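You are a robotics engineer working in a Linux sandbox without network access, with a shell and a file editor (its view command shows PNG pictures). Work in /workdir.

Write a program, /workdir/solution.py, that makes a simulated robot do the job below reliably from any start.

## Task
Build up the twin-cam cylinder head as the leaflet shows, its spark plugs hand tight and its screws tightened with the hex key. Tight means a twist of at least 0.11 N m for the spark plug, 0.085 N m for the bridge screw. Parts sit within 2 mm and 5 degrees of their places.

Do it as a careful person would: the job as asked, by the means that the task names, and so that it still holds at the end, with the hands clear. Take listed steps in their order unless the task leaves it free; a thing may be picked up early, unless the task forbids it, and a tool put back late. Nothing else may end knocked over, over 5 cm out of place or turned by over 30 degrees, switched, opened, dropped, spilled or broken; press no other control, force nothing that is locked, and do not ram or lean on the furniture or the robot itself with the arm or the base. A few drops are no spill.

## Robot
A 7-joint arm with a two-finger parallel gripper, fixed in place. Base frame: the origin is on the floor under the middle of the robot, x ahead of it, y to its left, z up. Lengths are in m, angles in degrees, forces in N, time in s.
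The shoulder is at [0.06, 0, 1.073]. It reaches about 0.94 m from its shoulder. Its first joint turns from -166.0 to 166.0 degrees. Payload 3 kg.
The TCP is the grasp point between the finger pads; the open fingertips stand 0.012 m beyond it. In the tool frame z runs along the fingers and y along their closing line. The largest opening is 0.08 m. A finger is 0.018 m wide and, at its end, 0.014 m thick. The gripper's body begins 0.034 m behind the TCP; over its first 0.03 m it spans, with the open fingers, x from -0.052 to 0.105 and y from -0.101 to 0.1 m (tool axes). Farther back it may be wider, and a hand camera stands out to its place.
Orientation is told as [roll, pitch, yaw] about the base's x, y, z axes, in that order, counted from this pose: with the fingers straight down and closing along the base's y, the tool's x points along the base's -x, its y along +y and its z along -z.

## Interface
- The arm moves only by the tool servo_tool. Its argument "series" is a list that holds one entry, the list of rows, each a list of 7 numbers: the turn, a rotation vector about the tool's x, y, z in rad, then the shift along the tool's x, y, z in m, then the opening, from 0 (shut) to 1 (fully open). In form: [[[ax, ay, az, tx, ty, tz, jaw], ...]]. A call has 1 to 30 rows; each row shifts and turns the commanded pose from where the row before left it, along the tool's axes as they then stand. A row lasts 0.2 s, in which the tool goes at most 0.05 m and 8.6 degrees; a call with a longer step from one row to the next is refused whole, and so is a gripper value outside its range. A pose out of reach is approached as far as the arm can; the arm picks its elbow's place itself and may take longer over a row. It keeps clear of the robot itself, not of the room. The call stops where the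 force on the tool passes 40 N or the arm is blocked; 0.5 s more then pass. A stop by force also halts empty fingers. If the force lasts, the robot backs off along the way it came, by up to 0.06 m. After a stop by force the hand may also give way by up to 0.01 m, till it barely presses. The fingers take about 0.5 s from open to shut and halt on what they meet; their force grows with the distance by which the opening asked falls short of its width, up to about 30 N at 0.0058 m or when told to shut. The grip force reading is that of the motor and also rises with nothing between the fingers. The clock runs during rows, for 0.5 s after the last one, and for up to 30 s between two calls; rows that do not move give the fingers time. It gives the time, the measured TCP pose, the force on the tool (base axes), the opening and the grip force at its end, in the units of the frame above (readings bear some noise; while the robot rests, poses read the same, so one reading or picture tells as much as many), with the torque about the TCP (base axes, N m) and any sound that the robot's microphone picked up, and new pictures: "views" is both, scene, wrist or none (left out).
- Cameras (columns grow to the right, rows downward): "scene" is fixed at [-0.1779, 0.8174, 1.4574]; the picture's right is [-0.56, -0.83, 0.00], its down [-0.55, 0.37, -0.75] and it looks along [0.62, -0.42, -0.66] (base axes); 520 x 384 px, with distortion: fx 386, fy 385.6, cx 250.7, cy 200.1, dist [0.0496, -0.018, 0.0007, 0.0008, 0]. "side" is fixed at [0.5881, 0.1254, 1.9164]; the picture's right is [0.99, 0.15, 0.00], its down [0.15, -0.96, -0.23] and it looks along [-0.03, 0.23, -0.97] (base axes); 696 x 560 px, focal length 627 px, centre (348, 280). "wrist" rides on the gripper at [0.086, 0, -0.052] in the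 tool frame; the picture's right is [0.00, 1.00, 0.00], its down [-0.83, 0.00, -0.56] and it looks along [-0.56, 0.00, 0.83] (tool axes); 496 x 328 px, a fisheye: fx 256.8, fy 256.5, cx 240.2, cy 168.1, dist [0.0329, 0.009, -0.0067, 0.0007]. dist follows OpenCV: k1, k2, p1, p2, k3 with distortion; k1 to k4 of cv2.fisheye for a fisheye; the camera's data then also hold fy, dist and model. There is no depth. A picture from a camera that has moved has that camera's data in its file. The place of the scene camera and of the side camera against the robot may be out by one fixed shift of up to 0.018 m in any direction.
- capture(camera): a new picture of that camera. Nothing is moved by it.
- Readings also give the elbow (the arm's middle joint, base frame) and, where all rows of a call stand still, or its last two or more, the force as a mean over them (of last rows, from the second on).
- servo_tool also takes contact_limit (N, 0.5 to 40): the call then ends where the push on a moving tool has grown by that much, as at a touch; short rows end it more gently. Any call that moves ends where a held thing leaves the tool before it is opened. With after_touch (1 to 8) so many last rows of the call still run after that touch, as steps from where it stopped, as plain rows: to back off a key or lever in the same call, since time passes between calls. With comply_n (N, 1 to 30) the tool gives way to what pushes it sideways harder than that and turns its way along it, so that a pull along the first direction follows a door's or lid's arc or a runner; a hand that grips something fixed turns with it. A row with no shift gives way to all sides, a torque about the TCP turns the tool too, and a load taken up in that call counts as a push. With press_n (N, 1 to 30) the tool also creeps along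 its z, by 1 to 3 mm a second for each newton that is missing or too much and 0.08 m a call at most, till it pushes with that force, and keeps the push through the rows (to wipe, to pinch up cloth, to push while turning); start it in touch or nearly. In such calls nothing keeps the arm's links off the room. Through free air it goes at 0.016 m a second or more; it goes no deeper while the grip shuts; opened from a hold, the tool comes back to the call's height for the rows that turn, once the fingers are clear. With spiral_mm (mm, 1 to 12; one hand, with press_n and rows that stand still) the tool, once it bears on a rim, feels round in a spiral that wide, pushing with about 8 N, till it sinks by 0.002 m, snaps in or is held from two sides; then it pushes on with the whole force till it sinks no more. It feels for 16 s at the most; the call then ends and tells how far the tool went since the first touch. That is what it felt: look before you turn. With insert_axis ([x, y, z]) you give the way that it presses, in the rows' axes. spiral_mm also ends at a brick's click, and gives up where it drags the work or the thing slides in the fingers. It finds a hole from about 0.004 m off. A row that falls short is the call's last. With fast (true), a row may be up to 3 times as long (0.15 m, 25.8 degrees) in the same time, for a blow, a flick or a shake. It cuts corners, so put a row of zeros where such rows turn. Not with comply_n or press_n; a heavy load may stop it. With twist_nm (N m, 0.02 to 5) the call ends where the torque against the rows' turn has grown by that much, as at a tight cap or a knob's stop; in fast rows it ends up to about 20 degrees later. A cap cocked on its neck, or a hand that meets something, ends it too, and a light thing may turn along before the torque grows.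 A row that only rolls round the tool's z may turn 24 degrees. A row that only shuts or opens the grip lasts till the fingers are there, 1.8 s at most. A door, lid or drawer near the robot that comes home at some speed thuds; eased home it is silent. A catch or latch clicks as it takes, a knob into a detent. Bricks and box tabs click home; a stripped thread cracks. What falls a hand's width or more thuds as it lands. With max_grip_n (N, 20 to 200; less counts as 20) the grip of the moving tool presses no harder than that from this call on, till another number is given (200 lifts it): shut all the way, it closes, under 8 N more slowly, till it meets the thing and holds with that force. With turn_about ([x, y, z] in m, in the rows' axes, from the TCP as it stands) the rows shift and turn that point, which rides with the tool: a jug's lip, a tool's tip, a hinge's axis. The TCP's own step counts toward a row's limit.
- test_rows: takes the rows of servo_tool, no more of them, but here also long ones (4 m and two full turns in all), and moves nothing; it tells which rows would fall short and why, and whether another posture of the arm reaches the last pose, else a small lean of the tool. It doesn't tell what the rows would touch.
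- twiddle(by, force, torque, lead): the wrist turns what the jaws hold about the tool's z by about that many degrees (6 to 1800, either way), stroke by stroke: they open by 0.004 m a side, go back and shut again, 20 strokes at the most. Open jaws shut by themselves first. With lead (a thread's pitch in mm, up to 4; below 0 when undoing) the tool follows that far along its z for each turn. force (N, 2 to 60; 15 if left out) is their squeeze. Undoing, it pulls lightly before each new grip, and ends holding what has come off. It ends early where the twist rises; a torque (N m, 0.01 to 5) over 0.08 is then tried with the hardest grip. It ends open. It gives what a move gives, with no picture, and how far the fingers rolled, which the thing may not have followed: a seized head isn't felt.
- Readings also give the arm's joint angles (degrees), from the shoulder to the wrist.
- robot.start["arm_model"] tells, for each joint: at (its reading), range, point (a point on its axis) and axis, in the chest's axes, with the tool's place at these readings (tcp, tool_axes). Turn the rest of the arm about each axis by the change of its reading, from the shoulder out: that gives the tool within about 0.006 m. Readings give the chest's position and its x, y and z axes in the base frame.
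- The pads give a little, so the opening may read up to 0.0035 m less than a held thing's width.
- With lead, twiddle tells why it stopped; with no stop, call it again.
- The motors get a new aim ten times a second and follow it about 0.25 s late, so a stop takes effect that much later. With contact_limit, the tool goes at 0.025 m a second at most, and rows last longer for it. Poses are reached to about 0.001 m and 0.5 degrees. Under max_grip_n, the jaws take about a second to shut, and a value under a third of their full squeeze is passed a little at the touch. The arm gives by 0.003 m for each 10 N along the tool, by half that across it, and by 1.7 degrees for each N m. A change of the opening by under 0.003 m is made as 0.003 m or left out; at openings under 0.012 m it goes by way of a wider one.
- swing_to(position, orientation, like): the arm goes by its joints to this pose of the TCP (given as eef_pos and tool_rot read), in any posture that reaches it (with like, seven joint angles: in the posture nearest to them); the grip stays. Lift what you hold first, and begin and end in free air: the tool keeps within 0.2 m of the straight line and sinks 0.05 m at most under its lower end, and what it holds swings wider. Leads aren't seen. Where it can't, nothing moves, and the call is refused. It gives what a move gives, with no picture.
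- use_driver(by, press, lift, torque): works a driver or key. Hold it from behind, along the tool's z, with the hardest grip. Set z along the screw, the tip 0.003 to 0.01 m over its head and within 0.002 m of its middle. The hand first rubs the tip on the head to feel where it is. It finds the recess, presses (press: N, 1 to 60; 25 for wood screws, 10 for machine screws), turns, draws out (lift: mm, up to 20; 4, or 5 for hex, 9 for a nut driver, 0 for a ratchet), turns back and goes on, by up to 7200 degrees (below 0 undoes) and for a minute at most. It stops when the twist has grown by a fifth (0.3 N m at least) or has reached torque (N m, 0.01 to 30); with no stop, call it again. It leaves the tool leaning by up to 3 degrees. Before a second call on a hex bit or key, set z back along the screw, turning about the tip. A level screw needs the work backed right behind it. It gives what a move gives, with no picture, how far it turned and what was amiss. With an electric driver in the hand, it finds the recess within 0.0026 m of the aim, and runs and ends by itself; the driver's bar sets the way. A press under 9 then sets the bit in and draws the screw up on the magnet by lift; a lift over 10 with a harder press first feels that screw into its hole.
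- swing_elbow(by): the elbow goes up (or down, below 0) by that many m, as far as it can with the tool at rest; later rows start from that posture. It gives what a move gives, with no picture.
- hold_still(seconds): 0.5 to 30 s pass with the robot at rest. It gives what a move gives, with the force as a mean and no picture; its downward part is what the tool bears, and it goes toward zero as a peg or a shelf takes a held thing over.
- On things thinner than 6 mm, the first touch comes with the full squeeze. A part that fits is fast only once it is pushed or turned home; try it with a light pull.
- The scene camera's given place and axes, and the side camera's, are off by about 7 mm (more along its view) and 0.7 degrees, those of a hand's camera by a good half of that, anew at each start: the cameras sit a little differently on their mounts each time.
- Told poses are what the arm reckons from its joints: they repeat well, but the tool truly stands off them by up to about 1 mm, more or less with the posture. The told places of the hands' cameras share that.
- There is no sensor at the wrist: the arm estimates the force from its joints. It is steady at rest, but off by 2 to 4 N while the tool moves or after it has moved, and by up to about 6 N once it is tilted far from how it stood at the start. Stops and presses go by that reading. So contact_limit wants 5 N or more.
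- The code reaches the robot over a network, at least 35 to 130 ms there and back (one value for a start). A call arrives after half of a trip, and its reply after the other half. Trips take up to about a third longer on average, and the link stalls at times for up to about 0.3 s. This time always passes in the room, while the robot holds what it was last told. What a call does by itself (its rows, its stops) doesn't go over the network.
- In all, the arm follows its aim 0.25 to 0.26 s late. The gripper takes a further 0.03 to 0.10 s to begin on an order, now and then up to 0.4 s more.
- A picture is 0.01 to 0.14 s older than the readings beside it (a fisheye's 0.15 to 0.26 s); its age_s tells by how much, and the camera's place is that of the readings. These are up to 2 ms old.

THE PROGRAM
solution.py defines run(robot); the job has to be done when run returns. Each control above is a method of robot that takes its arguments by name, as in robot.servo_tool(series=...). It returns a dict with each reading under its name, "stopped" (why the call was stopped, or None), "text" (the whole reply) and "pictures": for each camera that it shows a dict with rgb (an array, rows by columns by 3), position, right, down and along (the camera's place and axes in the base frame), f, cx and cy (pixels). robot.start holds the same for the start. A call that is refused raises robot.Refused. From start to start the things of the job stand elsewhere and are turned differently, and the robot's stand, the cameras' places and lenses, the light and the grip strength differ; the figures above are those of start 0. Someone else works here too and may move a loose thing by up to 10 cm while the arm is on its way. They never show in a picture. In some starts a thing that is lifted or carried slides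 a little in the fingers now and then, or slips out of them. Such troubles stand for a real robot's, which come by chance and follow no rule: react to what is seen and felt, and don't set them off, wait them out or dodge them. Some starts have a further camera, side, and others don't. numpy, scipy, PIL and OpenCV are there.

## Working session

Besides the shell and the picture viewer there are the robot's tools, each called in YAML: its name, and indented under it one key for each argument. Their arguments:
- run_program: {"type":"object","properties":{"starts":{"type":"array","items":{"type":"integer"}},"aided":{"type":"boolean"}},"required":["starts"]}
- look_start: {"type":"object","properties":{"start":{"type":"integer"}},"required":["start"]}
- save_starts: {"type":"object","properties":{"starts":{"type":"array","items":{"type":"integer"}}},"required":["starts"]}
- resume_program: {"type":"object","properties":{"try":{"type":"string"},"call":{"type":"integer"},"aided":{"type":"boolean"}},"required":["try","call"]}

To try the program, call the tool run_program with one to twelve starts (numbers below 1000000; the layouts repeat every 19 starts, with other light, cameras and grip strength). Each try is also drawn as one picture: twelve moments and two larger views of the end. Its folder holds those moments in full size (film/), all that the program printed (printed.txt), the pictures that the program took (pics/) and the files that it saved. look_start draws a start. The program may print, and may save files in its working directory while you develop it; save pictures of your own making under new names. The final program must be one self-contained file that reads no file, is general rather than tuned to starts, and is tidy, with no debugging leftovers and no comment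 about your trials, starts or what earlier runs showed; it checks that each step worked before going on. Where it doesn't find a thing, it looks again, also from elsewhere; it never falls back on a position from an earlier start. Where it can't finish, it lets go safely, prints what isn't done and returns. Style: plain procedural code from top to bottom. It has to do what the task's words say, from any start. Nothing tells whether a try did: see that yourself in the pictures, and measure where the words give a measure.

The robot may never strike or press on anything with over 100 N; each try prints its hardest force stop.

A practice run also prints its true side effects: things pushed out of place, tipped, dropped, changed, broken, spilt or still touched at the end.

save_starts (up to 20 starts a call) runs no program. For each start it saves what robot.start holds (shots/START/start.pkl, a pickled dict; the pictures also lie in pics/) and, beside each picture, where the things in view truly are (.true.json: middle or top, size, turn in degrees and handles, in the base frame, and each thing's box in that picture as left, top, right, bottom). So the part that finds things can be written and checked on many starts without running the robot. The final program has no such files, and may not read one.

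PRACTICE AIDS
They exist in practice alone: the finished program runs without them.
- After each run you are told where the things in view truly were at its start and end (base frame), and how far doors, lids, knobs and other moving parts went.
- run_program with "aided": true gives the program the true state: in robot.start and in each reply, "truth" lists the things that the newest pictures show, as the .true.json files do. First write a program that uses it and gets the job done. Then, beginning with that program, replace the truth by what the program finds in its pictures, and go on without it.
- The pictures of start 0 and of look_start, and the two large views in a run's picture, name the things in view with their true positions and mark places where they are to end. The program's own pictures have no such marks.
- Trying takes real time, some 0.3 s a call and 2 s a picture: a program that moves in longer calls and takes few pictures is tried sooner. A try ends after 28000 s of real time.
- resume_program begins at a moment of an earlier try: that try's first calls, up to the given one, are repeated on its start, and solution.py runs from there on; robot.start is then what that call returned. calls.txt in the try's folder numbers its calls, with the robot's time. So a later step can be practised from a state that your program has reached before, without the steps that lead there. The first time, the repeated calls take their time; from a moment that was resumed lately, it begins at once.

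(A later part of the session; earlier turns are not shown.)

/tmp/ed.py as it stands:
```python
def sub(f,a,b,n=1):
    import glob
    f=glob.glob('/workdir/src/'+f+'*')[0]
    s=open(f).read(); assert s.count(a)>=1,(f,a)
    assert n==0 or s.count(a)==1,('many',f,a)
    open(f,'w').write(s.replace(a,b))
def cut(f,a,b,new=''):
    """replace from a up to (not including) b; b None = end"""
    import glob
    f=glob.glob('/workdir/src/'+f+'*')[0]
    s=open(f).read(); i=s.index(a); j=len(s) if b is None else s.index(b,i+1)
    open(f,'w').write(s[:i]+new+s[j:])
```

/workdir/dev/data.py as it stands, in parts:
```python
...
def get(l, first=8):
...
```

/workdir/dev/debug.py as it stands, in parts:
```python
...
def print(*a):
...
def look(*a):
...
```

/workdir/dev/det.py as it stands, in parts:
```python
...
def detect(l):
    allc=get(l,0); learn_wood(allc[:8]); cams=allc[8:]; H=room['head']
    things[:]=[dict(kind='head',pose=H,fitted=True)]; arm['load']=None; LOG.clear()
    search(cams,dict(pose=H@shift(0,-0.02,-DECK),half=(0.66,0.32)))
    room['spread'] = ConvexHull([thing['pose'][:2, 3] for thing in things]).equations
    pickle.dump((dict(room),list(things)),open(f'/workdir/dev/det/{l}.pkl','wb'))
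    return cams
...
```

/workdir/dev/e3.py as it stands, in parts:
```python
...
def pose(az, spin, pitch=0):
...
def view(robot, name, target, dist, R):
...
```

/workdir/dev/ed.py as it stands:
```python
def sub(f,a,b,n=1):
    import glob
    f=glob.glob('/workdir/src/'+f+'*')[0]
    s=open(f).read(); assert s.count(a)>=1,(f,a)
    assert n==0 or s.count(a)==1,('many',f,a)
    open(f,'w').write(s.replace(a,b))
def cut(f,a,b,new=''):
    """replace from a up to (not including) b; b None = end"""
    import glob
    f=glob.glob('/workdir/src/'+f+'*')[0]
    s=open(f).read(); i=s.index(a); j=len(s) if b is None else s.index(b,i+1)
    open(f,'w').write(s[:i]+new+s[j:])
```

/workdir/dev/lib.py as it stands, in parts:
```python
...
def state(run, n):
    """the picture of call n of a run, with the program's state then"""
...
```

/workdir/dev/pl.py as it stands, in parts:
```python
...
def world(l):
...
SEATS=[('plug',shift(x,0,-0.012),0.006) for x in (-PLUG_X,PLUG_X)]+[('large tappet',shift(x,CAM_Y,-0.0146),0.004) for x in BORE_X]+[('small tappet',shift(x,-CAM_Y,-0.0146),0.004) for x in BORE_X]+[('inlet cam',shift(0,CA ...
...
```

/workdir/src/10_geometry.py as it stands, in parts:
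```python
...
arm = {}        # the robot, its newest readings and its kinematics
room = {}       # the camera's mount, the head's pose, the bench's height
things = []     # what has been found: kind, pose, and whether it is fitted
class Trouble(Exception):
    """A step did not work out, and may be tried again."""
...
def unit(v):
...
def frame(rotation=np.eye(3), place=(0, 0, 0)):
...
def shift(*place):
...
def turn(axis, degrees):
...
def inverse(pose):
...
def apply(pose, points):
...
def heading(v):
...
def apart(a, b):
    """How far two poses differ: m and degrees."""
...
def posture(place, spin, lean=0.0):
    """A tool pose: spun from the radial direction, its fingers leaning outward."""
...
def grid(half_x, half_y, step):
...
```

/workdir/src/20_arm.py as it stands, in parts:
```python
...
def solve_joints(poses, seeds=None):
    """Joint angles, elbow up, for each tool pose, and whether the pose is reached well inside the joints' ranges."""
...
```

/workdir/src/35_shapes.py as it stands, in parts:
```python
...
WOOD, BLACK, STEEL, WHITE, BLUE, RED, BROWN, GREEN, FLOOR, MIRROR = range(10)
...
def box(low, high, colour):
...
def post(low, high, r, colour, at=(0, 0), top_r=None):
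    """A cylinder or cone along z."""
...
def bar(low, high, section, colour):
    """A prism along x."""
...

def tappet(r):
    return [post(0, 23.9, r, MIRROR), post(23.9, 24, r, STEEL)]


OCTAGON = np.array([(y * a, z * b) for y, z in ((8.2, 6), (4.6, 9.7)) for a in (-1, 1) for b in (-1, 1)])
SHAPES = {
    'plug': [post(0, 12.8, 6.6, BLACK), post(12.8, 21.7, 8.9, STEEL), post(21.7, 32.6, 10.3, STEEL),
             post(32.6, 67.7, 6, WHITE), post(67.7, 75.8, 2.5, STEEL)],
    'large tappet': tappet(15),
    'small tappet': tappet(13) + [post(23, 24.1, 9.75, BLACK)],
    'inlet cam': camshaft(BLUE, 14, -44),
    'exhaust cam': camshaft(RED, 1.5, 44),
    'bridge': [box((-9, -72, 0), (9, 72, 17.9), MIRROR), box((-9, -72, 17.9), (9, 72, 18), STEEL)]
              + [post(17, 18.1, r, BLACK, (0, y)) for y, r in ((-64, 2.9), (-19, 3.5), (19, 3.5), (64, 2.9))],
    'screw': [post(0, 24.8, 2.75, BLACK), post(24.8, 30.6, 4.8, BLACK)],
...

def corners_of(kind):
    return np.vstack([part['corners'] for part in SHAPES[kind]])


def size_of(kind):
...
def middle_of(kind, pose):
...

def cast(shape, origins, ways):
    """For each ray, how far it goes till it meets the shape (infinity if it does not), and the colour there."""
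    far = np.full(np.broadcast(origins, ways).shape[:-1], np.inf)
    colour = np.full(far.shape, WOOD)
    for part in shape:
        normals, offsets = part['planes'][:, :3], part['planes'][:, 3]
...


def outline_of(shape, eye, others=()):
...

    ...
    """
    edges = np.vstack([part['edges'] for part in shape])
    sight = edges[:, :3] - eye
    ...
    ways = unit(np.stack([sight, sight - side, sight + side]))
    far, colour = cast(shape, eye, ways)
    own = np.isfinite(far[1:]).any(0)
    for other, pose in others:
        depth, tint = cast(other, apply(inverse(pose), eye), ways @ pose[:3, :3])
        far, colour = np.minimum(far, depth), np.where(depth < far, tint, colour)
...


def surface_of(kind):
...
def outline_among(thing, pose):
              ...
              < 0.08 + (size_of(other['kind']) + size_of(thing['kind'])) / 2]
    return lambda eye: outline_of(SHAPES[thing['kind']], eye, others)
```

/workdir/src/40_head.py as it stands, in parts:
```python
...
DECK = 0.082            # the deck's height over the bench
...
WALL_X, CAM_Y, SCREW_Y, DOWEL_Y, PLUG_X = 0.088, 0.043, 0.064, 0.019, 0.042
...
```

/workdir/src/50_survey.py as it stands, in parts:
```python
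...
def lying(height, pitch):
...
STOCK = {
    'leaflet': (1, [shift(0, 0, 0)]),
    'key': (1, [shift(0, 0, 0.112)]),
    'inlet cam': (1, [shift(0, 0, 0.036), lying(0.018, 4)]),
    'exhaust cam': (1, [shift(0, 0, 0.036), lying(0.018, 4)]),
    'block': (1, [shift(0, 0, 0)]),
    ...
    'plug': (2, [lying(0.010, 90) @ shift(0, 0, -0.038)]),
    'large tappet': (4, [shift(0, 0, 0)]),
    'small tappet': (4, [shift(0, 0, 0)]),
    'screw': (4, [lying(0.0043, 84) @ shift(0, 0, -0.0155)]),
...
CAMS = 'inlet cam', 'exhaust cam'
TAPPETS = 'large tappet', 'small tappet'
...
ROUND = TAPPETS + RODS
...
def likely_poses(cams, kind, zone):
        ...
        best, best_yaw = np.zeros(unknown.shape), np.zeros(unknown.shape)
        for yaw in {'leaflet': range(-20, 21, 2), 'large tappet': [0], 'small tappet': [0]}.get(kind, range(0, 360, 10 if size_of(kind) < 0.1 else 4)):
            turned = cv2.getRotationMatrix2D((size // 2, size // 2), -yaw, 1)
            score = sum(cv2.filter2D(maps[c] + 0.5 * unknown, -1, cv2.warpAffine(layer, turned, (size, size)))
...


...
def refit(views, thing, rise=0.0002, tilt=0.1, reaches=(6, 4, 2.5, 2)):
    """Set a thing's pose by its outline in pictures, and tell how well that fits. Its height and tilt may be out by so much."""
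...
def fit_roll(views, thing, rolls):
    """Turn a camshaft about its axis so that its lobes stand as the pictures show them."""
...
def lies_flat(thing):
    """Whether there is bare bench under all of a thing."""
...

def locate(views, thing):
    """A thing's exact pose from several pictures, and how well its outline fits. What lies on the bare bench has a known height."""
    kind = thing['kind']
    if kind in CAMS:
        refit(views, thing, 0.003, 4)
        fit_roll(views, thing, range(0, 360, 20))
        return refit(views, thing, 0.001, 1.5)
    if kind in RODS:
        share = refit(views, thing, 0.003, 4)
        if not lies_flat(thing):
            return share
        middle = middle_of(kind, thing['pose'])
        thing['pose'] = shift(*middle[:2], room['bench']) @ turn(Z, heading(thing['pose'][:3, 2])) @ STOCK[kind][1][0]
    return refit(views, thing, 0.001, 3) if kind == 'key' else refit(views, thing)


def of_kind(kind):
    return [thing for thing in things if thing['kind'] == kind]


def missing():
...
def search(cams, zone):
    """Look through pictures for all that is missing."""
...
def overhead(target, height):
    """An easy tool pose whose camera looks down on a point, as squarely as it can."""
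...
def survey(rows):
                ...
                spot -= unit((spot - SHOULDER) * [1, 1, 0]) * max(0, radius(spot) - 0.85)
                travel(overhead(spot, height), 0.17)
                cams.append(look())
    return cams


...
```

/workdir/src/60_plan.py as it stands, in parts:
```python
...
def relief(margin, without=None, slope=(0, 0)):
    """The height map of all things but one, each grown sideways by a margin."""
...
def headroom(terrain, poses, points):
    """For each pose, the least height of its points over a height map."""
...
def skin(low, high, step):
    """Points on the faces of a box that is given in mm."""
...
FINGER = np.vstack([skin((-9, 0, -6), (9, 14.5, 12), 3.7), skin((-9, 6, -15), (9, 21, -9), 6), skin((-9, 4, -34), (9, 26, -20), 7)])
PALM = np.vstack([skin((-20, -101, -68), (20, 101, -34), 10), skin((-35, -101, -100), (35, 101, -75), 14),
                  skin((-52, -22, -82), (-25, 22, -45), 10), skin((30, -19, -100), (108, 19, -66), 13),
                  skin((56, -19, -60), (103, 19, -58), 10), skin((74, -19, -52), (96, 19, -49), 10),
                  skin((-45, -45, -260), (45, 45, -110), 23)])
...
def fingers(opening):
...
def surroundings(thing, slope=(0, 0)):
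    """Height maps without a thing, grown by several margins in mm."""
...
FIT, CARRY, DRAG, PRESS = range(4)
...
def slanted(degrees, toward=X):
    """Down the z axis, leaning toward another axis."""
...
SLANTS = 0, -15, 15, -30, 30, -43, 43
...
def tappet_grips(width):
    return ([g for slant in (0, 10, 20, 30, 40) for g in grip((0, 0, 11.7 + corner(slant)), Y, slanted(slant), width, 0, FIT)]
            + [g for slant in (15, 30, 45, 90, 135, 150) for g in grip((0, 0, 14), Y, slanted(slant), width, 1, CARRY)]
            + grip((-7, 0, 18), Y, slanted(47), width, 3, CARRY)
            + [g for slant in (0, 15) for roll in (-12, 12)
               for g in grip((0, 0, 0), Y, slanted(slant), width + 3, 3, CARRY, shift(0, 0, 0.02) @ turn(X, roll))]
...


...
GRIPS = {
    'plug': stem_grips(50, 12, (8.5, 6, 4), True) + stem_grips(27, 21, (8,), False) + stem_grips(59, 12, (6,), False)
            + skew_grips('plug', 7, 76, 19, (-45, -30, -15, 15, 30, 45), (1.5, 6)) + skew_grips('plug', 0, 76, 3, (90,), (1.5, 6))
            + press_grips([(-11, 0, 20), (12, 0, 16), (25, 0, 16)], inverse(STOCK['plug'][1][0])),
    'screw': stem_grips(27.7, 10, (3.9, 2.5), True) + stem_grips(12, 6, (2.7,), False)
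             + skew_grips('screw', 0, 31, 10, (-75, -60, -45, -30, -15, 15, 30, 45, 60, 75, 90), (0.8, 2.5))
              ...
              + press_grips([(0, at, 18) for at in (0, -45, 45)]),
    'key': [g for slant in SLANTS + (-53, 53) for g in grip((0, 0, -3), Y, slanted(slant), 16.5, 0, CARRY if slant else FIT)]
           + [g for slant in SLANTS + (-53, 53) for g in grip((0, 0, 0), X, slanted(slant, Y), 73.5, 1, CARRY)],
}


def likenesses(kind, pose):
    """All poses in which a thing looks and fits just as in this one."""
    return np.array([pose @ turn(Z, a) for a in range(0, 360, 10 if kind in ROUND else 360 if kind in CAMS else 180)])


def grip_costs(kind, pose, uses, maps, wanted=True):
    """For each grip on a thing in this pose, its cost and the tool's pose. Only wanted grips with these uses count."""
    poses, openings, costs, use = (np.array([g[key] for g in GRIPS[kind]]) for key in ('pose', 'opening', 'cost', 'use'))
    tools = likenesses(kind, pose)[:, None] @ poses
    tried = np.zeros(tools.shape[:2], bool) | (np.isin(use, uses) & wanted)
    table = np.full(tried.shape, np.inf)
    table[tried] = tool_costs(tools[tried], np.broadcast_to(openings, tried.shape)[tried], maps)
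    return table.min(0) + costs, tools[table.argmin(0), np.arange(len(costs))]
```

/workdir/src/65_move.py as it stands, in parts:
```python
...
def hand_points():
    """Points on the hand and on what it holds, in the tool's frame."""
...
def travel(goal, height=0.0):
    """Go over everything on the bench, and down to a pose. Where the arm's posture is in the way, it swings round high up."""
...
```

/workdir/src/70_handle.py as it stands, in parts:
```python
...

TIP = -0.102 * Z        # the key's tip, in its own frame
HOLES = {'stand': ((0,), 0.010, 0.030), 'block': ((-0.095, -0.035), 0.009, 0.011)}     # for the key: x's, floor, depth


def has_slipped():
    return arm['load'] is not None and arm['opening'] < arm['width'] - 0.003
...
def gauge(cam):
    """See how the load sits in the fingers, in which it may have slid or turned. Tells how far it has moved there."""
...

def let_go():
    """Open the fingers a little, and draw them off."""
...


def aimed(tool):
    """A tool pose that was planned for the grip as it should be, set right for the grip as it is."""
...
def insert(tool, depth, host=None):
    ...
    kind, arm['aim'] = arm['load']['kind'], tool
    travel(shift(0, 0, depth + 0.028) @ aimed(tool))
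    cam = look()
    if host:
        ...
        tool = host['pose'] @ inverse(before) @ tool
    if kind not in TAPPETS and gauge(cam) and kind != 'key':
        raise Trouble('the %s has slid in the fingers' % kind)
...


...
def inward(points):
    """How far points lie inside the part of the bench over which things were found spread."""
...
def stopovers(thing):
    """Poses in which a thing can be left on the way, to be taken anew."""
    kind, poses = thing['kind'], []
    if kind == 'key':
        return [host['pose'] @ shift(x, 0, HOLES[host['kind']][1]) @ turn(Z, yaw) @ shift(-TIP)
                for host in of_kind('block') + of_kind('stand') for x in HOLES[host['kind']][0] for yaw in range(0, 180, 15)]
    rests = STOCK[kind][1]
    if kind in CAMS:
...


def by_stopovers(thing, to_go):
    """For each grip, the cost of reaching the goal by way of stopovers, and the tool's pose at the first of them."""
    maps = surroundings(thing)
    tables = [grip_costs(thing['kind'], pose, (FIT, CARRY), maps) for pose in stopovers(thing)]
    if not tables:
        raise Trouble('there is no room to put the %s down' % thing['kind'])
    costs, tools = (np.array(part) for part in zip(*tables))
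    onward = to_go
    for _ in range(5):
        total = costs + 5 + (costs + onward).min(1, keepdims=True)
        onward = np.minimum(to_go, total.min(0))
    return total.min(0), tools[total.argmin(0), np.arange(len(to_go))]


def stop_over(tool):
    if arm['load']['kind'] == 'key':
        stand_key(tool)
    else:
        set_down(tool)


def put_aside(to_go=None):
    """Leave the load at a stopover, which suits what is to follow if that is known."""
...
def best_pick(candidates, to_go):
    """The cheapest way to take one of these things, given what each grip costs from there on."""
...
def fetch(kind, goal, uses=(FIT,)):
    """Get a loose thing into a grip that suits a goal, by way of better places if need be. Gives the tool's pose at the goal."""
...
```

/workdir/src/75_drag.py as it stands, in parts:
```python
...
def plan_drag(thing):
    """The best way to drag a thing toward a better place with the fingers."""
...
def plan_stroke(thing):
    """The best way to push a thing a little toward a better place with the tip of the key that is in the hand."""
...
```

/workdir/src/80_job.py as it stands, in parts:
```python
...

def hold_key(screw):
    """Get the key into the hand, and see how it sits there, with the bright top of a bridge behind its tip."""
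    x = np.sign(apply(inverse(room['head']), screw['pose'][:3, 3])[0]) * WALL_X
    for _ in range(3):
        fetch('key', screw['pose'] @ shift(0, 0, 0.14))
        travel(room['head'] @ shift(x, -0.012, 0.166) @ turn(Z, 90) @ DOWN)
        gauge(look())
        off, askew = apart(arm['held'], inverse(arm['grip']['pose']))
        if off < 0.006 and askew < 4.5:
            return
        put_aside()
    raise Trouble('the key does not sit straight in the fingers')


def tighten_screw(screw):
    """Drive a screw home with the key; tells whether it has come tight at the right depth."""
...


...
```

View /tmp/a.png

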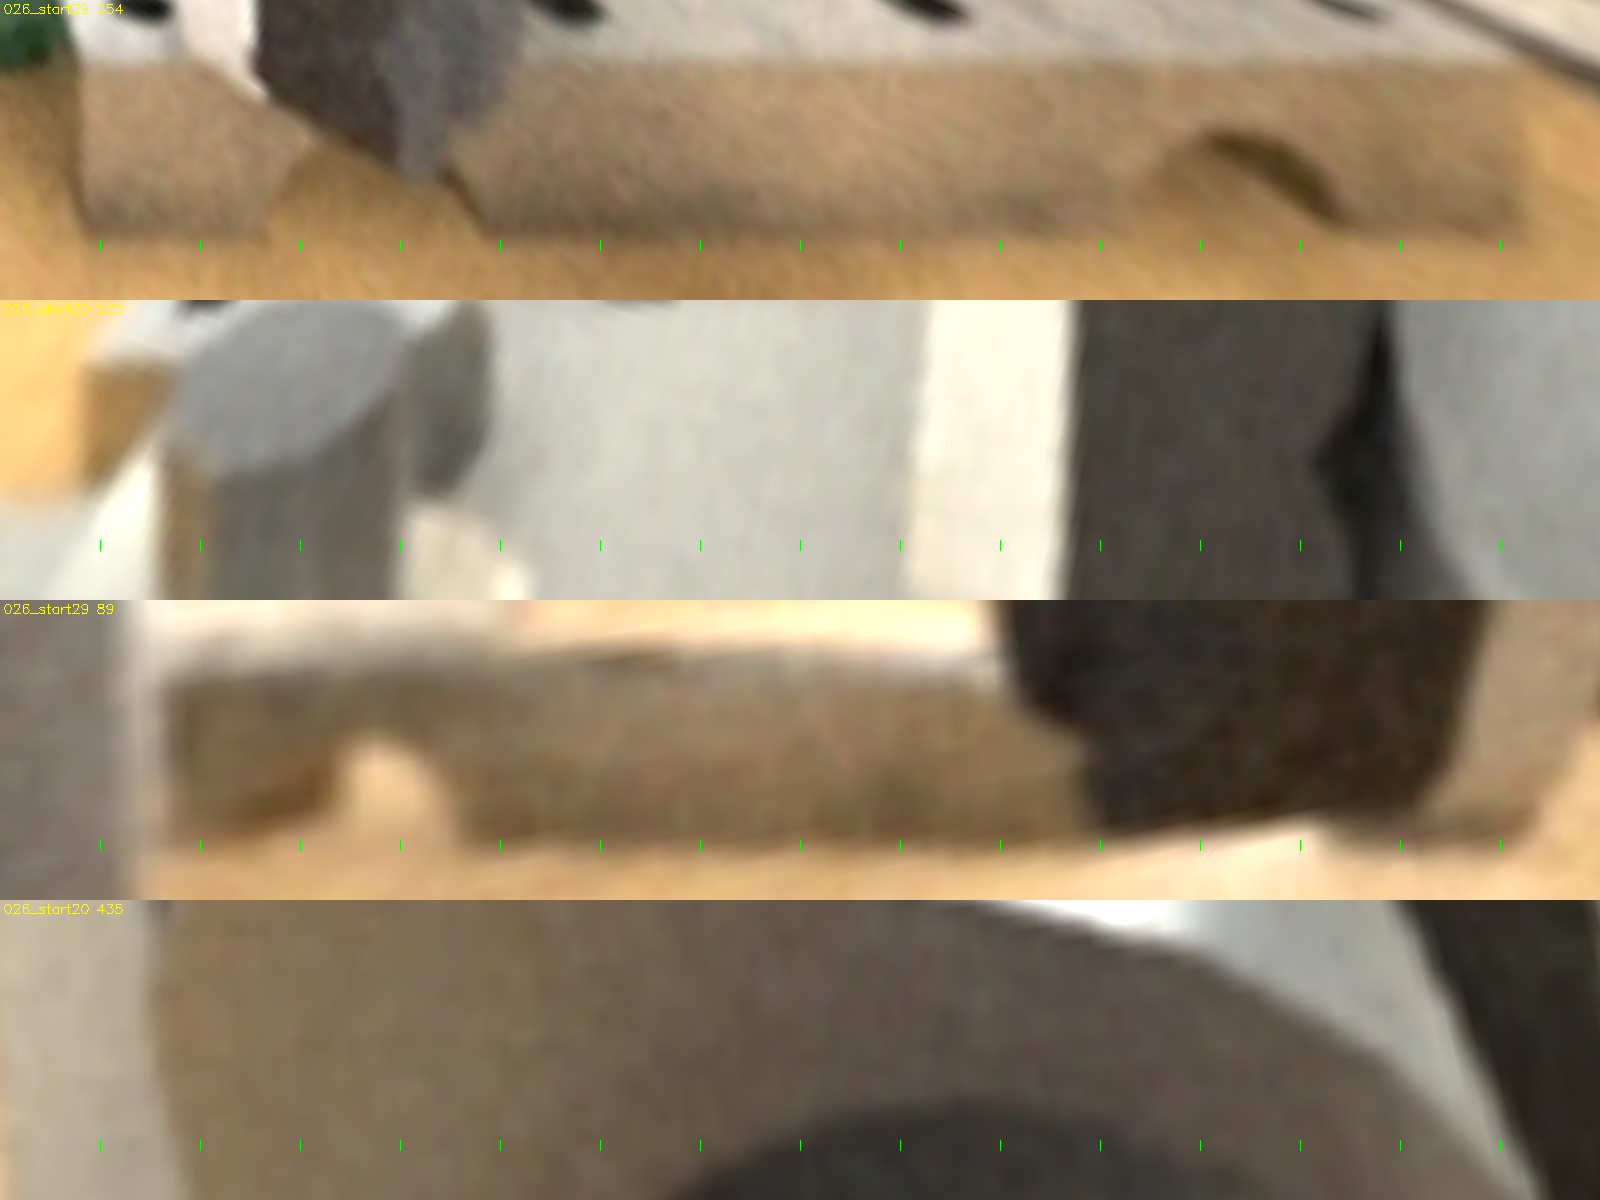

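```bash
cd /workdir/dev; export OMP_NUM_THREADS=1 OPENBLAS_NUM_THREADS=1; awk '$1>=719 && $1<=724' ../runs/026_start29/all.txt | cut -c1-330; cat > t34.py <<'EOF'
from pl import *
for k,G in GRIPS.items():
    bad={}
    for n,g in enumerate(G):
        for name,pts in (('palm',PALM),('fing',fingers(g['opening'] if g['use']==PRESS else g['width']+0.0005))):
            p=apply(g['pose'],pts)
            d=max((-(p@s['planes'][:,:3].T+s['planes'][:,3]).max(1)).max() for s in SHAPES[k])
            if d>(-0.002 if name=='palm' else 0.001): bad.setdefault((name,g['use']),[]).append((n,round(d*1000,1)))
    print(k,len(G),{a:(len(b),b[:6]) for a,b in bad.items()})
EOF
python3 t34.py
```

```text
719 servo_tool 2518.1 <-75.9 -18.4 47.7|-0.02 -0.56 -0.83> rot [ 0.  33.9 -2. ] F [ 0.8 -0.2  2.2] T [0.08, -0.07, -0.17] open 79.9 g 0.0 J [ 20  58 -37  66  26  99 -14] {'views': 'wrist'} 2 
720 servo_tool 2520.8 <98.5 -21.4 52.0|-0.18 -0.53 -0.83> rot [  1.   34.  -16.7] F [-3.6 -8.7 15.1] T [0.83, -0.53, -0.05] open 78.8 g 0.1 J [  0  66 -38  50  30 106 -12] {} 10 
721 servo_tool 2521.5 <98.4 -21.1 51.6|-0.18 -0.53 -0.83> rot [  1.   33.6 -16.6] F [ -1.2 -13.1  21.5] T [1.19, -0.64, -0.17] open 78.3 g 0.1 J [  0  66 -38  51  30 106 -12] {} 1 
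722 servo_tool 2523.3 <86.7 -19.2 192.9|-0.15 -0.54 -0.83> rot [ -1.3  33.9 -17.5] F [ 0.5 -1.1  1.6] T [0.16, -0.01, -0.22] open 79.9 g 0.0 J [ -8  64 -30  27  22 126  -5] {} 6 out of reach, approached as far as the arm can: row 5 (row 5: the arm is stretched; short by 0.022 m and 0.0 degrees)
724 servo_tool 2525.8 <-0.8 -100.0 249.7|-0.00 -0.00 -1.00> rot [  0.    0.2 -10.4] F [ 0.3 -1.2  1.3] T [0.08, -0.02, -0.08] open 79.9 g 0.1 J [  1   2 -11 116   0  62   0] {} 9 
plug 780 {}
screw 524 {}
large tappet 40 {}
small tappet 40 {}
inlet cam 1752 {('palm', 0): (207, [(360, np.float64(0.1)), (362, np.float64(-0.2)), (364, np.float64(-0.2)), (366, np.float64(0.1)), (368, np.float64(-0.2)), (370, np.float64(-0.2))]), ('palm', 2): (34, [(1081, np.float64(-0.5)), (1083, np.float64(0.6)), (1085, np.float64(1.2)), (1087, np.float64(1.0)), (1089, np.float64(0.2)), (1091, np.float64(1.2))])}
exhaust cam 1752 {('palm', 0): (207, [(360, np.float64(0.1)), (362, np.float64(-0.2)), (364, np.float64(-0.2)), (366, np.float64(0.1)), (368, np.float64(-0.2)), (370, np.float64(-0.2))]), ('palm', 2): (34, [(1081, np.float64(-0.5)), (1083, np.float64(-1.8)), (1171, np.float64(-0.9)), (1173, np.float64(0.4)), (1175, np.float64(1.2)), (1177, np.float64(1.2))])}
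bridge 630 {('palm', 0): (8, [(11, np.float64(1.2)), (12, np.float64(1.2)), (25, np.float64(2.0)), (40, np.float64(2.0)), (52, np.float64(6.0)), (53, np.float64(2.0))]), ('palm', 2): (12, [(76, np.float64(5.1)), (80, np.float64(8.1)), (81, np.float64(2.0)), (93, np.float64(5.1)), (96, np.float64(2.0)), (97, np.float64(8.1))]), ('palm', 3): (6, [(375, np.float64(2.9)), (389, np.float64(8.3)), (403, np.float64(2.9)), (544, np.float64(2.9)), (558, np.float64(8.3)), (572, np.float64(2.9))])}
key 36 {}
```

```bash
cd /workdir/dev; export OMP_NUM_THREADS=1 OPENBLAS_NUM_THREADS=1; python3 - <<'EOF'
from ed import *
# shapes
cut('35','def tappet(r):','OCTAGON','''def tappet(r):
    return [post(0, 24, r, MIRROR), post(11, 13.3, r + 0.03, BLACK)]


def bridge():
    """A bar on three feet, with the half-round bearings between them."""
    feet = [[(-72, 0), (-54.3, 0), (-52, 7), (-72, 7)], [(-72, 7), (-52, 7), (-47, 11), (-72, 11)],
            [(-31.7, 0), (0, 0), (0, 7), (-34, 7)], [(-34, 7), (0, 7), (0, 11), (-39, 11)]]
    return ([box((-9, -72, 11), (9, 72, 18), MIRROR)]
            + [bar(-9, 9, np.array(foot) * [side, 1], MIRROR) for foot in feet for side in (-1, 1)]
            + [post(-0.1, 18.1, r, BLACK, (0, y)) for y, r in ((-64, 2.9), (-19, 3.5), (19, 3.5), (64, 2.9))])


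''')
cut('35',"    'bridge': [box","    'screw'","    'bridge': bridge(),\n")
cut('35','def cast(','    edges = np.vstack','''def cast(shape, origins, ways, up=None):
    """For each ray, how far it goes till it meets the shape (infinity if it does not), and the colour there.

    Polished steel mirrors the bench, but not on faces that are turned up.
    """
    far = np.full(np.broadcast(origins, ways).shape[:-1], np.inf)
    colour = np.full(far.shape, WOOD)
    for part in shape:
        normals, offsets = part['planes'][:, :3], part['planes'][:, 3]
        facing = ways @ normals.T + 1e-12
        meets = -(origins @ normals.T + offsets) / facing
        entries = np.where(facing < 0, meets, -np.inf)
        entry = entries.max(-1)
        nearer = (entry < np.where(facing > 0, meets, np.inf).min(-1)) & (entry < far) & (entry > 0)
        far[nearer], colour[nearer] = entry[nearer], part['colour']
        if part['colour'] == MIRROR and up is not None:
            colour[nearer & ((normals @ up)[entries.argmax(-1)] > 0.13)] = STEEL
    return far, colour


def outline_of(shape, eye, up=Z, others=()):
    """Marks along the edges at which the colour changes, as seen from a point in the shape's frame.

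    Others are further shapes, with their poses in that frame, which may hide it or stand behind it.
    """
''')
sub('35','far, colour = cast(shape, eye, ways)','far, colour = cast(shape, eye, ways, up)')
sub('35','eye), ways @ pose[:3, :3])','eye), ways @ pose[:3, :3], up @ pose[:3, :3])')
sub('35',"outline_of(SHAPES[thing['kind']], eye, others)","outline_of(SHAPES[thing['kind']], eye, pose[2, :3], others)")
# rests
sub('50',"'key': (1, [shift(0, 0, 0.112)]),","'key': (1, [shift(0, 0, 0.112), shift(0, 0, 0.0082) @ turn(X, 87)]),")
sub('50',"'large tappet': (4, [shift(0, 0, 0)]),","'large tappet': (4, [shift(0, 0, 0), lying(0.015, 90) @ shift(0, 0, -0.012)]),")
sub('50',"'small tappet': (4, [shift(0, 0, 0)]),","'small tappet': (4, [shift(0, 0, 0), lying(0.013, 90) @ shift(0, 0, -0.012), lying(0.024, 180)]),")
sub('50',"""        for yaw in {'leaflet': range(-20, 21, 2), 'large tappet': [0], 'small tappet': [0]}.get(kind, range(0, 360, 10 if size_of(kind) < 0.1 else 4)):
""","""        yaws = range(-20, 21, 2) if kind == 'leaflet' else range(0, 360, 10 if size_of(kind) < 0.1 else 4)
        for yaw in [0] if kind in ROUND and abs(rest[2, 2]) > 0.9 else yaws:
""")
cut('50','def locate(','def of_kind','''def locate(views, thing):
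    """A thing's exact pose from several pictures, and how well its outline fits. What lies on the bare bench has a known height."""
    kind, first = thing['kind'], thing['pose']
    if kind not in GRIPS:
        return refit(views, thing)
    share = refit(views, thing, 0.003, 4, (9, 6, 4, 2.5))
    if kind in CAMS:
        fit_roll(views, thing, range(0, 360, 20))
    if kind in CAMS or not lies_flat(thing) or kind == 'key' and first[2, 2] > 0.9:
        return refit(views, thing, 0.001, 3)
    start, end = (middle_of(kind, pose) * [1, 1, 0] for pose in (first, thing['pose']))
    thing['pose'] = shift(end) @ turn(Z, heading((thing['pose'] @ inverse(first))[:3, 0])) @ shift(-start) @ first
    return refit(views, thing)


''')
sub('50',"    share = refit(views, thing, 0.003, 4, (9","    refit(views, thing, 0.003, 4, (9")
sub('50',"""                travel(overhead(spot, height), 0.17)
""","""                view = overhead(spot, height)
                spare = min(view[2, 3] - room['bench'] - 0.16, headroom(relief(0.02), view[None], hand_points())[0] - 0.03)
                travel(shift(0, 0, max(0, -spare)) @ view, 0.17)
""")
# grips
cut('60','PALM = np.vstack','BALL = ','''BODY = np.array([((-20, -101, -68), (20, 101, -34)), ((-35, -101, -100), (35, 101, -75)), ((-52, -22, -82), (-25, 22, -45)),
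                 ((30, -19, -100), (108, 19, -66)), ((56, -19, -60), (103, 19, -58)), ((74, -19, -52), (96, 19, -49)),
                 ((-45, -45, -260), (45, 45, -110))])
PALM = np.vstack([skin(*ends, step) for ends, step in zip(BODY, (10, 14, 10, 13, 10, 10, 23))])
''')
sub('60',"""            + [g for slant in (15, 30, 45, 90, 135, 150) for g in grip((0, 0, 14), Y, slanted(slant), width, 1, CARRY)]
            + grip((-7, 0, 18), Y, slanted(47), width, 3, CARRY)
""","""            + [g for slant in (15, 30, 45, 90) for g in grip((0, 0, 14), Y, slanted(slant), width, 1, CARRY)]
            + [g for x, z, slant in ((-3, 15, 45), (-7, 18, 47), (-3, 9, 135)) for g in grip((x, 0, z), Y, slanted(slant), width, 2, CARRY)]
""")
cut('60',"    'key': [g for slant",'def likenesses','''    'key': [g for slant in SLANTS + (-53, 53) for g in grip((0, 0, -3), Y, slanted(slant), 16.5, 0, CARRY if slant else FIT)]
           + [g for slant in SLANTS + (-53, 53) for g in grip((0, 0, 0), X, slanted(slant, Y), 73.5, 1, CARRY)]
           + [g for slant in (-55, -45, 45, 55) for g in grip((0, -5.7 * np.sign(slant), 0), X, slanted(slant, Y), 73.5, 3, CARRY)],
}


def sound_grips(kind, grips):
    """Those grips in which the thing keeps clear of the hand's body, and the camera sees the tip of a key."""
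    points, sound = surface_of(kind), []
    for grip in grips:
        near = 1000 * apply(inverse(grip['pose']), points)
        near = near[near[:, 2] < -30, None]
        if not ((near > BODY[:, 0] - 2) & (near < BODY[:, 1] + 2)).all(2).any():
            eye = apply(grip['pose'], (0.086, 0, -0.052))
            if kind != 'key' or np.isinf(cast(SHAPES[kind][:1], eye, unit([0.8 * TIP - eye]))[0]):
                sound.append(grip)
    return sound


GRIPS = {kind: sound_grips(kind, grips) for kind, grips in GRIPS.items()}


''')
sub('70',"TIP = -0.102 * Z        # the key's tip, in its own frame\n","")
sub('35',"\n\n\ndef corners_of","\nTIP = -0.102 * Z        # the key's tip, in its own frame\n\n\ndef corners_of")
# the key's gauge
sub('70','''def let_go():''','''def gauge_key(tool):
    """See how the key sits in the fingers, near a pose of the tool, at a place where the bare bench lies behind its tip."""
    offsets = apply(frame(room['head'][:3, :3]), grid(0.24, 0.24, 0.02).reshape(-1, 3))
    poses = np.array([shift(offset) @ tool for offset in sorted(offsets, key=np.linalg.norm)])
    tips, sight = apply(tool @ arm['held'], TIP) + poses[:, :3, 3] - tool[:3, 3], apply(arm['held'], TIP) - room['mount'][:3, 3]
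    sight = tool[:3, :3] @ sight / -(tool[2, :3] @ sight)
    behind = np.linspace(0, tips[0, 2] - room['bench'], 30)[:, None] * sight
    terrain = relief(0.02)
    good = (headroom(terrain, np.array([shift(tip) for tip in tips]), behind) > -0.001) & (headroom(terrain, poses, hand_points()) > 0.01)
    good &= inward(apply(inverse(room['head']), tips + behind[-1])) > 0
    good[good] = solve_joints(poses[good])[1]
    travel(poses[good.argmax()])
    gauge(look())


def let_go():''')
sub('70',"""    travel(shift(0, 0, depth + 0.028) @ aimed(tool))
""","""    if kind == 'key':
        gauge_key(shift(0, 0, depth + 0.028) @ tool)
    travel(shift(0, 0, depth + 0.028) @ aimed(tool))
""")
sub('70',"if kind not in TAPPETS and gauge(cam) and kind != 'key':","if kind not in TAPPETS + ('key',) and gauge(cam):")
sub('80',"ConvexHull([thing['pose'][:2, 3] for thing in things])","ConvexHull([apply(inverse(room['head']), thing['pose'][:3, 3])[:2] for thing in things])")
EOF
grep -n "inward\|spread" ../src/*.py
```

```text
../src/65_move.py:62:    cams, spread = [], np.full(len(views), 45.0)
../src/65_move.py:64:        best = np.argmin(costs - spread / 6)
../src/65_move.py:69:        spread = np.minimum(spread, angle(sights, sights[best]))
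../src/70_handle.py:104:    good &= inward(apply(inverse(room['head']), tips + behind[-1])) > 0
../src/70_handle.py:177:def inward(points):
../src/70_handle.py:178:    """How far points lie inside the part of the bench over which things were found spread."""
../src/70_handle.py:179:    return -(points[..., :2] @ room['spread'][:, :2].T + room['spread'][:, 2]).max(-1)
../src/70_handle.py:188:    return (np.minimum(low / (half + 0.05), 1) + np.minimum(high / (half + 0.15), 1) + np.minimum(inward(places) / (half + 0.04), 1)
../src/70_handle.py:206:        inside = np.array([inward(apply(place, points)).min() > 0 for place in places])
../src/80_job.py:174:    room['spread'] = ConvexHull([apply(inverse(room['head']), thing['pose'][:3, 3])[:2] for thing in things]).equations
```

```bash
cd /workdir/dev; export OMP_NUM_THREADS=1 OPENBLAS_NUM_THREADS=1; python3 - <<'EOF'
from ed import *
sub('80',"ConvexHull([apply(inverse(room['head']), thing['pose'][:3, 3])[:2] for thing in things])","ConvexHull([thing['pose'][:2, 3] for thing in things])")
cut('70','def gauge_key','def let_go','''def gauge_key(tool):
    """See how the key sits in the fingers, near a pose of the tool, at a place where the bare bench lies behind its tip."""
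    poses = np.array([shift(offset) @ tool for offset in sorted(grid(0.24, 0.24, 0.02).reshape(-1, 3), key=np.linalg.norm)])
    tip, terrain = apply(arm['held'], TIP), relief(0.02)
    sight = tip - room['mount'][:3, 3]
    behind = tip + np.linspace(0, (room['bench'] - apply(tool, tip)[2]) / (tool[2, :3] @ sight), 30)[:, None] * sight
    good = (headroom(terrain, poses, behind) > -0.001) & (headroom(terrain, poses, hand_points()) > 0.005)
    good &= inward(poses[:, :3, 3] + tool[:3, :3] @ behind[-1]) > 0
    good[good] = solve_joints(poses[good])[1]
    travel(poses[good.argmax()])
    gauge(look())


''')
cut('80','def hold_key','def tighten_screw','''def hold_key(screw):
    """Get the key into the hand so that it sits straight there."""
    for _ in range(3):
        fetch('key', screw['pose'] @ shift(0, 0, 0.14))
        gauge_key(posture(apply(screw['pose'], 0.165 * Z), 45))
        off, askew = apart(arm['held'], inverse(arm['grip']['pose']))
        if off < 0.008 and askew < 4.5:
            return
        put_aside()
    raise Trouble('the key does not sit straight in the fingers')


''')
EOF
cat > t35.py <<'EOF'
import time; t0=time.time()
from pl import *
print('load',time.time()-t0,{k:len(g) for k,g in GRIPS.items()})
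print([(n,g['use'],g['width'],np.round(g['pose'][:3,2],2).tolist(),np.round(g['pose'][:3,0],2).tolist()) for n,g in enumerate(GRIPS['key'])])
# dropped tappet
cams=[state('026_start14',n) for n in (300,302,304)]
things[:]=[t for t in things]; arm['load']=None
t0=time.time(); print(missing()); search(cams,dict(pose=shift(0.533,0.367,room['bench']),half=(0.24,0.24))); print(missing(),time.time()-t0)
t=things[-1]; print(middle_of(t['kind'],t['pose']),t['pose'][:3,2])
goal=room['head']@shift(0.0245,-CAM_Y,-0.0106)
to_go,ends=grip_costs(t['kind'],goal,(FIT,),surroundings(None))
p=best_pick([t],to_go); print(p['cost'])
via,stops=by_stopovers(t,to_go); p=best_pick([t],via); print(p['cost'],p.get('number'),time.time()-t0)
n=p['number']; print((stops[n]@inverse(GRIPS[t['kind']][n]['pose'])).round(3))
# key lying
k=of_kind('key')[0]; goal=room['head']@shift(0.088,0.064,0.16)
to_go,ends=grip_costs('key',goal,(FIT,),surroundings(k))
for yaw in range(0,360,45):
    k['pose']=room['head']@shift(0.05,-0.2,-DECK)@turn(Z,yaw)@STOCK['key'][1][1]
    via,stops=by_stopovers(k,to_go); p=best_pick([k],via); print(yaw,p['cost'],p.get('number'))
EOF
python3 t35.py
```

```text
load 1.6697521209716797 {'plug': 780, 'screw': 524, 'large tappet': 40, 'small tappet': 40, 'inlet cam': 1501, 'exhaust cam': 1501, 'bridge': 600, 'key': 30}
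[(0, 0, 0.0165, [0.0, 0.0, -1.0], [-1.0, 0.0, 0.0]), (1, 0, 0.0165, [0.0, 0.0, -1.0], [1.0, 0.0, 0.0]), (2, 1, 0.0165, [-0.26, 0.0, -0.97], [0.97, 0.0, -0.26]), (3, 1, 0.0165, [0.26, 0.0, -0.97], [-0.97, 0.0, -0.26]), (4, 1, 0.0165, [-0.5, 0.0, -0.87], [0.87, 0.0, -0.5]), (5, 1, 0.0165, [0.5, 0.0, -0.87], [-0.87, 0.0, -0.5]), (6, 1, 0.0165, [-0.68, 0.0, -0.73], [0.73, 0.0, -0.68]), (7, 1, 0.0165, [0.68, 0.0, -0.73], [-0.73, 0.0, -0.68]), (8, 1, 0.0165, [-0.8, 0.0, -0.6], [0.6, 0.0, -0.8]), (9, 1, 0.0165, [0.8, 0.0, -0.6], [-0.6, 0.0, -0.8]), (10, 1, 0.0735, [0.0, 0.0, -1.0], [0.0, 1.0, 0.0]), (11, 1, 0.0735, [0.0, 0.0, -1.0], [0.0, -1.0, 0.0]), (12, 1, 0.0735, [0.0, -0.26, -0.97], [0.0, 0.97, -0.26]), (13, 1, 0.0735, [0.0, -0.26, -0.97], [0.0, -0.97, 0.26]), (14, 1, 0.0735, [0.0, 0.26, -0.97], [0.0, 0.97, 0.26]), (15, 1, 0.0735, [0.0, 0.26, -0.97], [0.0, -0.97, -0.26]), (16, 1, 0.0735, [0.0, -0.5, -0.87], [0.0, 0.87, -0.5]), (17, 1, 0.0735, [0.0, -0.5, -0.87], [0.0, -0.87, 0.5]), (18, 1, 0.0735, [0.0, 0.5, -0.87], [0.0, 0.87, 0.5]), (19, 1, 0.0735, [0.0, 0.5, -0.87], [0.0, -0.87, -0.5]), (20, 1, 0.0735, [0.0, -0.68, -0.73], [0.0, 0.73, -0.68]), (21, 1, 0.0735, [0.0, -0.68, -0.73], [0.0, -0.73, 0.68]), (22, 1, 0.0735, [0.0, 0.68, -0.73], [0.0, 0.73, 0.68]), (23, 1, 0.0735, [0.0, 0.68, -0.73], [0.0, -0.73, -0.68]), (24, 1, 0.0735, [0.0, -0.8, -0.6], [0.0, 0.6, -0.8]), (25, 1, 0.0735, [0.0, 0.8, -0.6], [0.0, -0.6, -0.8]), (26, 1, 0.0735, [0.0, -0.82, -0.57], [0.0, 0.57, -0.82]), (27, 1, 0.0735, [0.0, -0.71, -0.71], [0.0, 0.71, -0.71]), (28, 1, 0.0735, [0.0, 0.71, -0.71], [0.0, -0.71, -0.71]), (29, 1, 0.0735, [0.0, 0.82, -0.57], [0.0, -0.57, -0.82])]
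['small tappet']
[] 1.9257569313049316
[0.52609678 0.44811838 0.75252889] [ 0.06202919 -0.99807434  0.00002232]
inf
inf None 5.103789806365967Traceback (most recent call last):
  File "/workdir/dev/t35.py", line 14, in <module>
    n=p['number']; print((stops[n]@inverse(GRIPS[t['kind']][n]['pose'])).round(3))
      ~^^^^^^^^^^
KeyError: 'number'
```

```bash
cd /workdir/dev; export OMP_NUM_THREADS=1 OPENBLAS_NUM_THREADS=1; python3 - <<'EOF'
from ed import *
cut('60',"            + [g for slant in (15, 30, 45, 90) for g","            + [g for slant in (0, 15) for roll",'''            + [g for x, z, slant in ((0, 14, 15), (0, 14, 30), (0, 14, 45), (-7, 18, 47), (0, 9, 155), (0, 9, 180))
               for g in grip((x, 0, z), Y, slanted(slant), width, 1 - x / 3, CARRY)]
            + [g for slant in range(45, 136, 15) for g in grip((-3, 0, 12 + (90 - slant) / 15), Y, slanted(slant), width, 2, CARRY)]
''')
EOF
python3 t35.py | tail -n +3
```

```text
['small tappet']
[] 1.9666962623596191
[0.52609678 0.44811838 0.75252889] [ 0.06202919 -0.99807434  0.00002232]
inf
inf None 5.395396709442139Traceback (most recent call last):
  File "/workdir/dev/t35.py", line 14, in <module>
    n=p['number']; print((stops[n]@inverse(GRIPS[t['kind']][n]['pose'])).round(3))
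      ~^^^^^^^^^^
KeyError: 'number'
```

```bash
cd /workdir/dev; export OMP_NUM_THREADS=1 OPENBLAS_NUM_THREADS=1; python3 - <<'EOF'
s=open('t35.py').read()
s=s.replace("n=p['number']; print(","print(apply(inverse(room['head']),t['pose'][:3,3]),[(x['kind'],apply(inverse(room['head']),x['pose'][:3,3]).round(3)) for x in things if not x['fitted']]); print(via.round(0), grip_costs(t['kind'],t['pose'],(FIT,CARRY,PRESS),surroundings(t))[0].round(0)); print(plan_drag(t))\n#")
open('t35.py','w').write(s)
EOF
python3 t35.py | tail -n +3
```

```text
['small tappet']
[] 1.989020824432373
[0.52609678 0.44811838 0.75252889] [ 0.06202919 -0.99807434  0.00002232]
inf
inf None 5.371921062469482
[-0.15998352 -0.03453044 -0.06909945] [('leaflet', array([-0.039,  0.234, -0.082])), ('key', array([0.367, 0.001, 0.031])), ('inlet cam', array([-0.304, -0.026, -0.046])), ('exhaust cam', array([-0.31 ,  0.053, -0.045])), ('block', array([ 0.274, -0.145, -0.082])), ('rack', array([-0.307,  0.014, -0.082])), ('bridge', array([ 0.495, -0.166, -0.082])), ('bridge', array([ 0.312,  0.141, -0.081])), ('small tappet', array([-0.261,  0.144, -0.082])), ('screw', array([ 0.05 ,  0.158, -0.079])), ('screw', array([ 0.008,  0.139, -0.079])), ('screw', array([ 0.202, -0.074, -0.079])), ('screw', array([ 0.178, -0.083, -0.079])), ('stand', array([ 0.367,  0.001, -0.082])), ('small tappet', array([-0.16 , -0.035, -0.069]))]
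[ 6.  6.  6.  6.  6.  6.  7.  7.  9.  7.  7.  7.  8.  8. inf  9. inf 11. inf inf inf inf inf 10. inf inf inf inf inf inf inf inf inf inf inf inf 10. 10. 10. 10. 10. 10.
 10. 10. inf inf inf inf inf inf inf inf] [inf inf inf inf inf inf inf inf inf inf inf inf inf inf inf inf inf inf inf inf inf inf inf inf inf inf inf inf inf inf inf inf inf inf inf inf inf inf inf inf inf inf
 inf inf inf inf inf inf inf inf inf inf]
{'gain': -inf}
0 inf None
45 inf None
90 16.096171406396415 28
135 inf None
180 14.305013654987349 29
225 inf None
270 16.093100332171097 28
315 14.093100332171097 28
```

```bash
cd /workdir/dev; export OMP_NUM_THREADS=1 OPENBLAS_NUM_THREADS=1; python3 - <<'EOF'
from ed import *
cut('70','def by_stopovers','def stop_over','''def by_stopovers(thing, to_go):
    """For each grip, the cost of reaching the goal by way of stopovers, and the tool's pose at the first of them."""
    kind, maps, tables = thing['kind'], surroundings(thing), []
    for pose in stopovers(thing):
        costs, tools = grip_costs(kind, pose, (FIT, CARRY), maps)
        tables.append((costs, costs, tools))
        for tilt in (-22, 22) if kind in TAPPETS else ():       # let go of aslant, a tappet settles by itself
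            aslant = shift(0, 0, 0.0047) @ pose @ shift(0, 0, 0.012) @ turn(Y, tilt) @ shift(0, 0, -0.012)
            tables.append((costs + 4, *grip_costs(kind, aslant, (CARRY,), maps)))
    if not tables:
        raise Trouble('there is no room to put the %s down' % kind)
    takes, puts, tools = (np.array(part) for part in zip(*tables))
    onward = to_go
    for _ in range(5):
        total = puts + 5 + (takes + onward).min(1, keepdims=True)
        onward = np.minimum(to_go, total.min(0))
    return total.min(0), tools[total.argmin(0), np.arange(len(to_go))]


''')
EOF
cat > t36.py <<'EOF'
from pl import *
def hold():
    k=of_kind('key')[0]; arm.update(load=k,held=inverse(GRIPS['key'][0]['pose']),opening=0.0165,width=0.0165)
def sim(t):
    H=inverse(room['head']); kind=t['kind']
    for i in range(14):
        t0=time.time()
        c=best_pick([t],np.zeros(len(GRIPS[kind])))['cost']
        m=(apply(H,middle_of(kind,t['pose']))*1000).round()
        if c<14: print('  ok',m,round(c)); return
        d=plan_drag(t)
        if np.isfinite(d['gain']): print('  drag',m,round(c,0),round(d['gain'],2),d['grip']['use'],(H[:3,:3]@d['step'][:3,3]*1000).round(),round(time.time()-t0)); t['pose']=d['step']@t['pose']; continue
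        hold(); p=plan_stroke(t)
        if np.isinf(p['gain']): print('  STUCK',m); arm['load']=None; return
        tips=[apply(H@e@arm['held'],TIP) for e in p['ends']]; arm['load']=None
        print('  stroke',m,round(p['gain'],2),(np.array(tips)*1000).round().tolist(),(H[:3,:3]@p['ends'][0][:3,2]).round(2),round(time.time()-t0))
        t['pose']=p['step']@t['pose']
if __name__=='__main__':
    cams=[state('026_start14',n) for n in (300,302,304)]; arm['load']=None
    search(cams,dict(pose=shift(0.533,0.367,room['bench']),half=(0.24,0.24))); t=things[-1]
    sim(t)
    to_go,ends=grip_costs(t['kind'],room['head']@shift(0.0245,-CAM_Y,-0.0106),(FIT,),surroundings(None))
    t0=time.time(); via,stops=by_stopovers(t,to_go); print(via.round(0),time.time()-t0); p=best_pick([t],via); print(p['cost'],p.get('number'))
    for l in (0,2,6,8):
        world(l); arm['load']=None; H=room['head']
        for kind,seat,drop in SEATS[:-4]:
            x=[x for x in of_kind(kind) if not x['fitted']][0]; x.update(pose=H@seat,fitted=True)
        for t in of_kind('screw'):
            print(l); sim(t); t['pose']=shift(0,0,-1)@t['pose']
EOF
python3 t36.py
```

```text
  stroke [-148.  -34.  -69.] 0.09 [[-136.0, -14.0, -81.0], [-160.0, -55.0, -81.0]] [ 0.  0. -1.] 2
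  ok [-155.  -47.  -69.] 6
[ 6.  6.  6.  6.  6.  6.  7.  7.  9.  7.  7.  7.  8.  8. 12.  9. 14. 11. 36. 28. 35. 35. 13. 10. 24. 13. 23. 15. 23. 23. 23. 23. 24. 24. 28. 25. 10. 10. 10. 10. 10. 10.
 10. 10. inf inf inf inf inf inf inf inf] 4.142801761627197
29.31155918506277 28
0
  ok [ 249. -210.  -78.] 0
0
  ok [ 112. -126.  -78.] 0
0
  STUCK [102. 123. -78.]
0
  ok [  35. -216.  -78.] 0
2
  stroke [ 58. 101. -78.] 0.14 [[37.0, 101.0, -80.0], [83.0, 101.0, -80.0]] [ 0.12 -0.23 -0.97] 3
  stroke [ 73. 101. -78.] 0.14 [[52.0, 101.0, -81.0], [98.0, 101.0, -81.0]] [ 0.  0. -1.] 2
  stroke [ 88. 101. -78.] 0.14 [[67.0, 101.0, -80.0], [113.0, 101.0, -80.0]] [ 0.24 -0.08 -0.97] 1
  stroke [103. 101. -78.] 0.23 [[82.0, 101.0, -80.0], [128.0, 101.0, -80.0]] [ 0.24 -0.09 -0.97] 2
  drag [118. 101. -78.] inf 0.15 3 [30.  4.  0.] 1
  ok [148. 105. -78.] 8
2
  ok [302. -59. -78.] 3
2
  stroke [374.  82. -78.] 0.07 [[388.0, 82.0, -80.0], [350.0, 82.0, -80.0]] [ 0.16  0.2  -0.97] 3
  drag [359.  82. -78.] inf -0.1 3 [-28. -10.   0.] 1
  drag [331.  72. -78.] inf -0.02 3 [-69. -57.   0.] 1
  ok [262.  14. -78.] 0
2
  ok [ 408. -219.  -78.] 0
6
  STUCK [ 72. -85. -74.]
6
  ok [ 119. -224.  -78.] 0
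6
  ok [199. 157. -78.] 0
6
  ok [  97. -182.  -78.] 0
8
  ok [ 156. -138.  -78.] 6
8
  ok [250. -62. -78.] 1
8
  stroke [ 82. 100. -75.] 0.09 [[71.0, 100.0, -77.0], [107.0, 100.0, -77.0]] [-0.5  -0.01 -0.87] 3
  stroke [ 97. 100. -75.] 0.16 [[88.0, 100.0, -78.0], [122.0, 100.0, -78.0]] [ 0.  0. -1.] 2
  drag [112. 100. -75.] inf 0.39 3 [  89. -102.    0.] 1
  ok [201.  -2. -75.] 2
8
  ok [281. -58. -78.] 0
```

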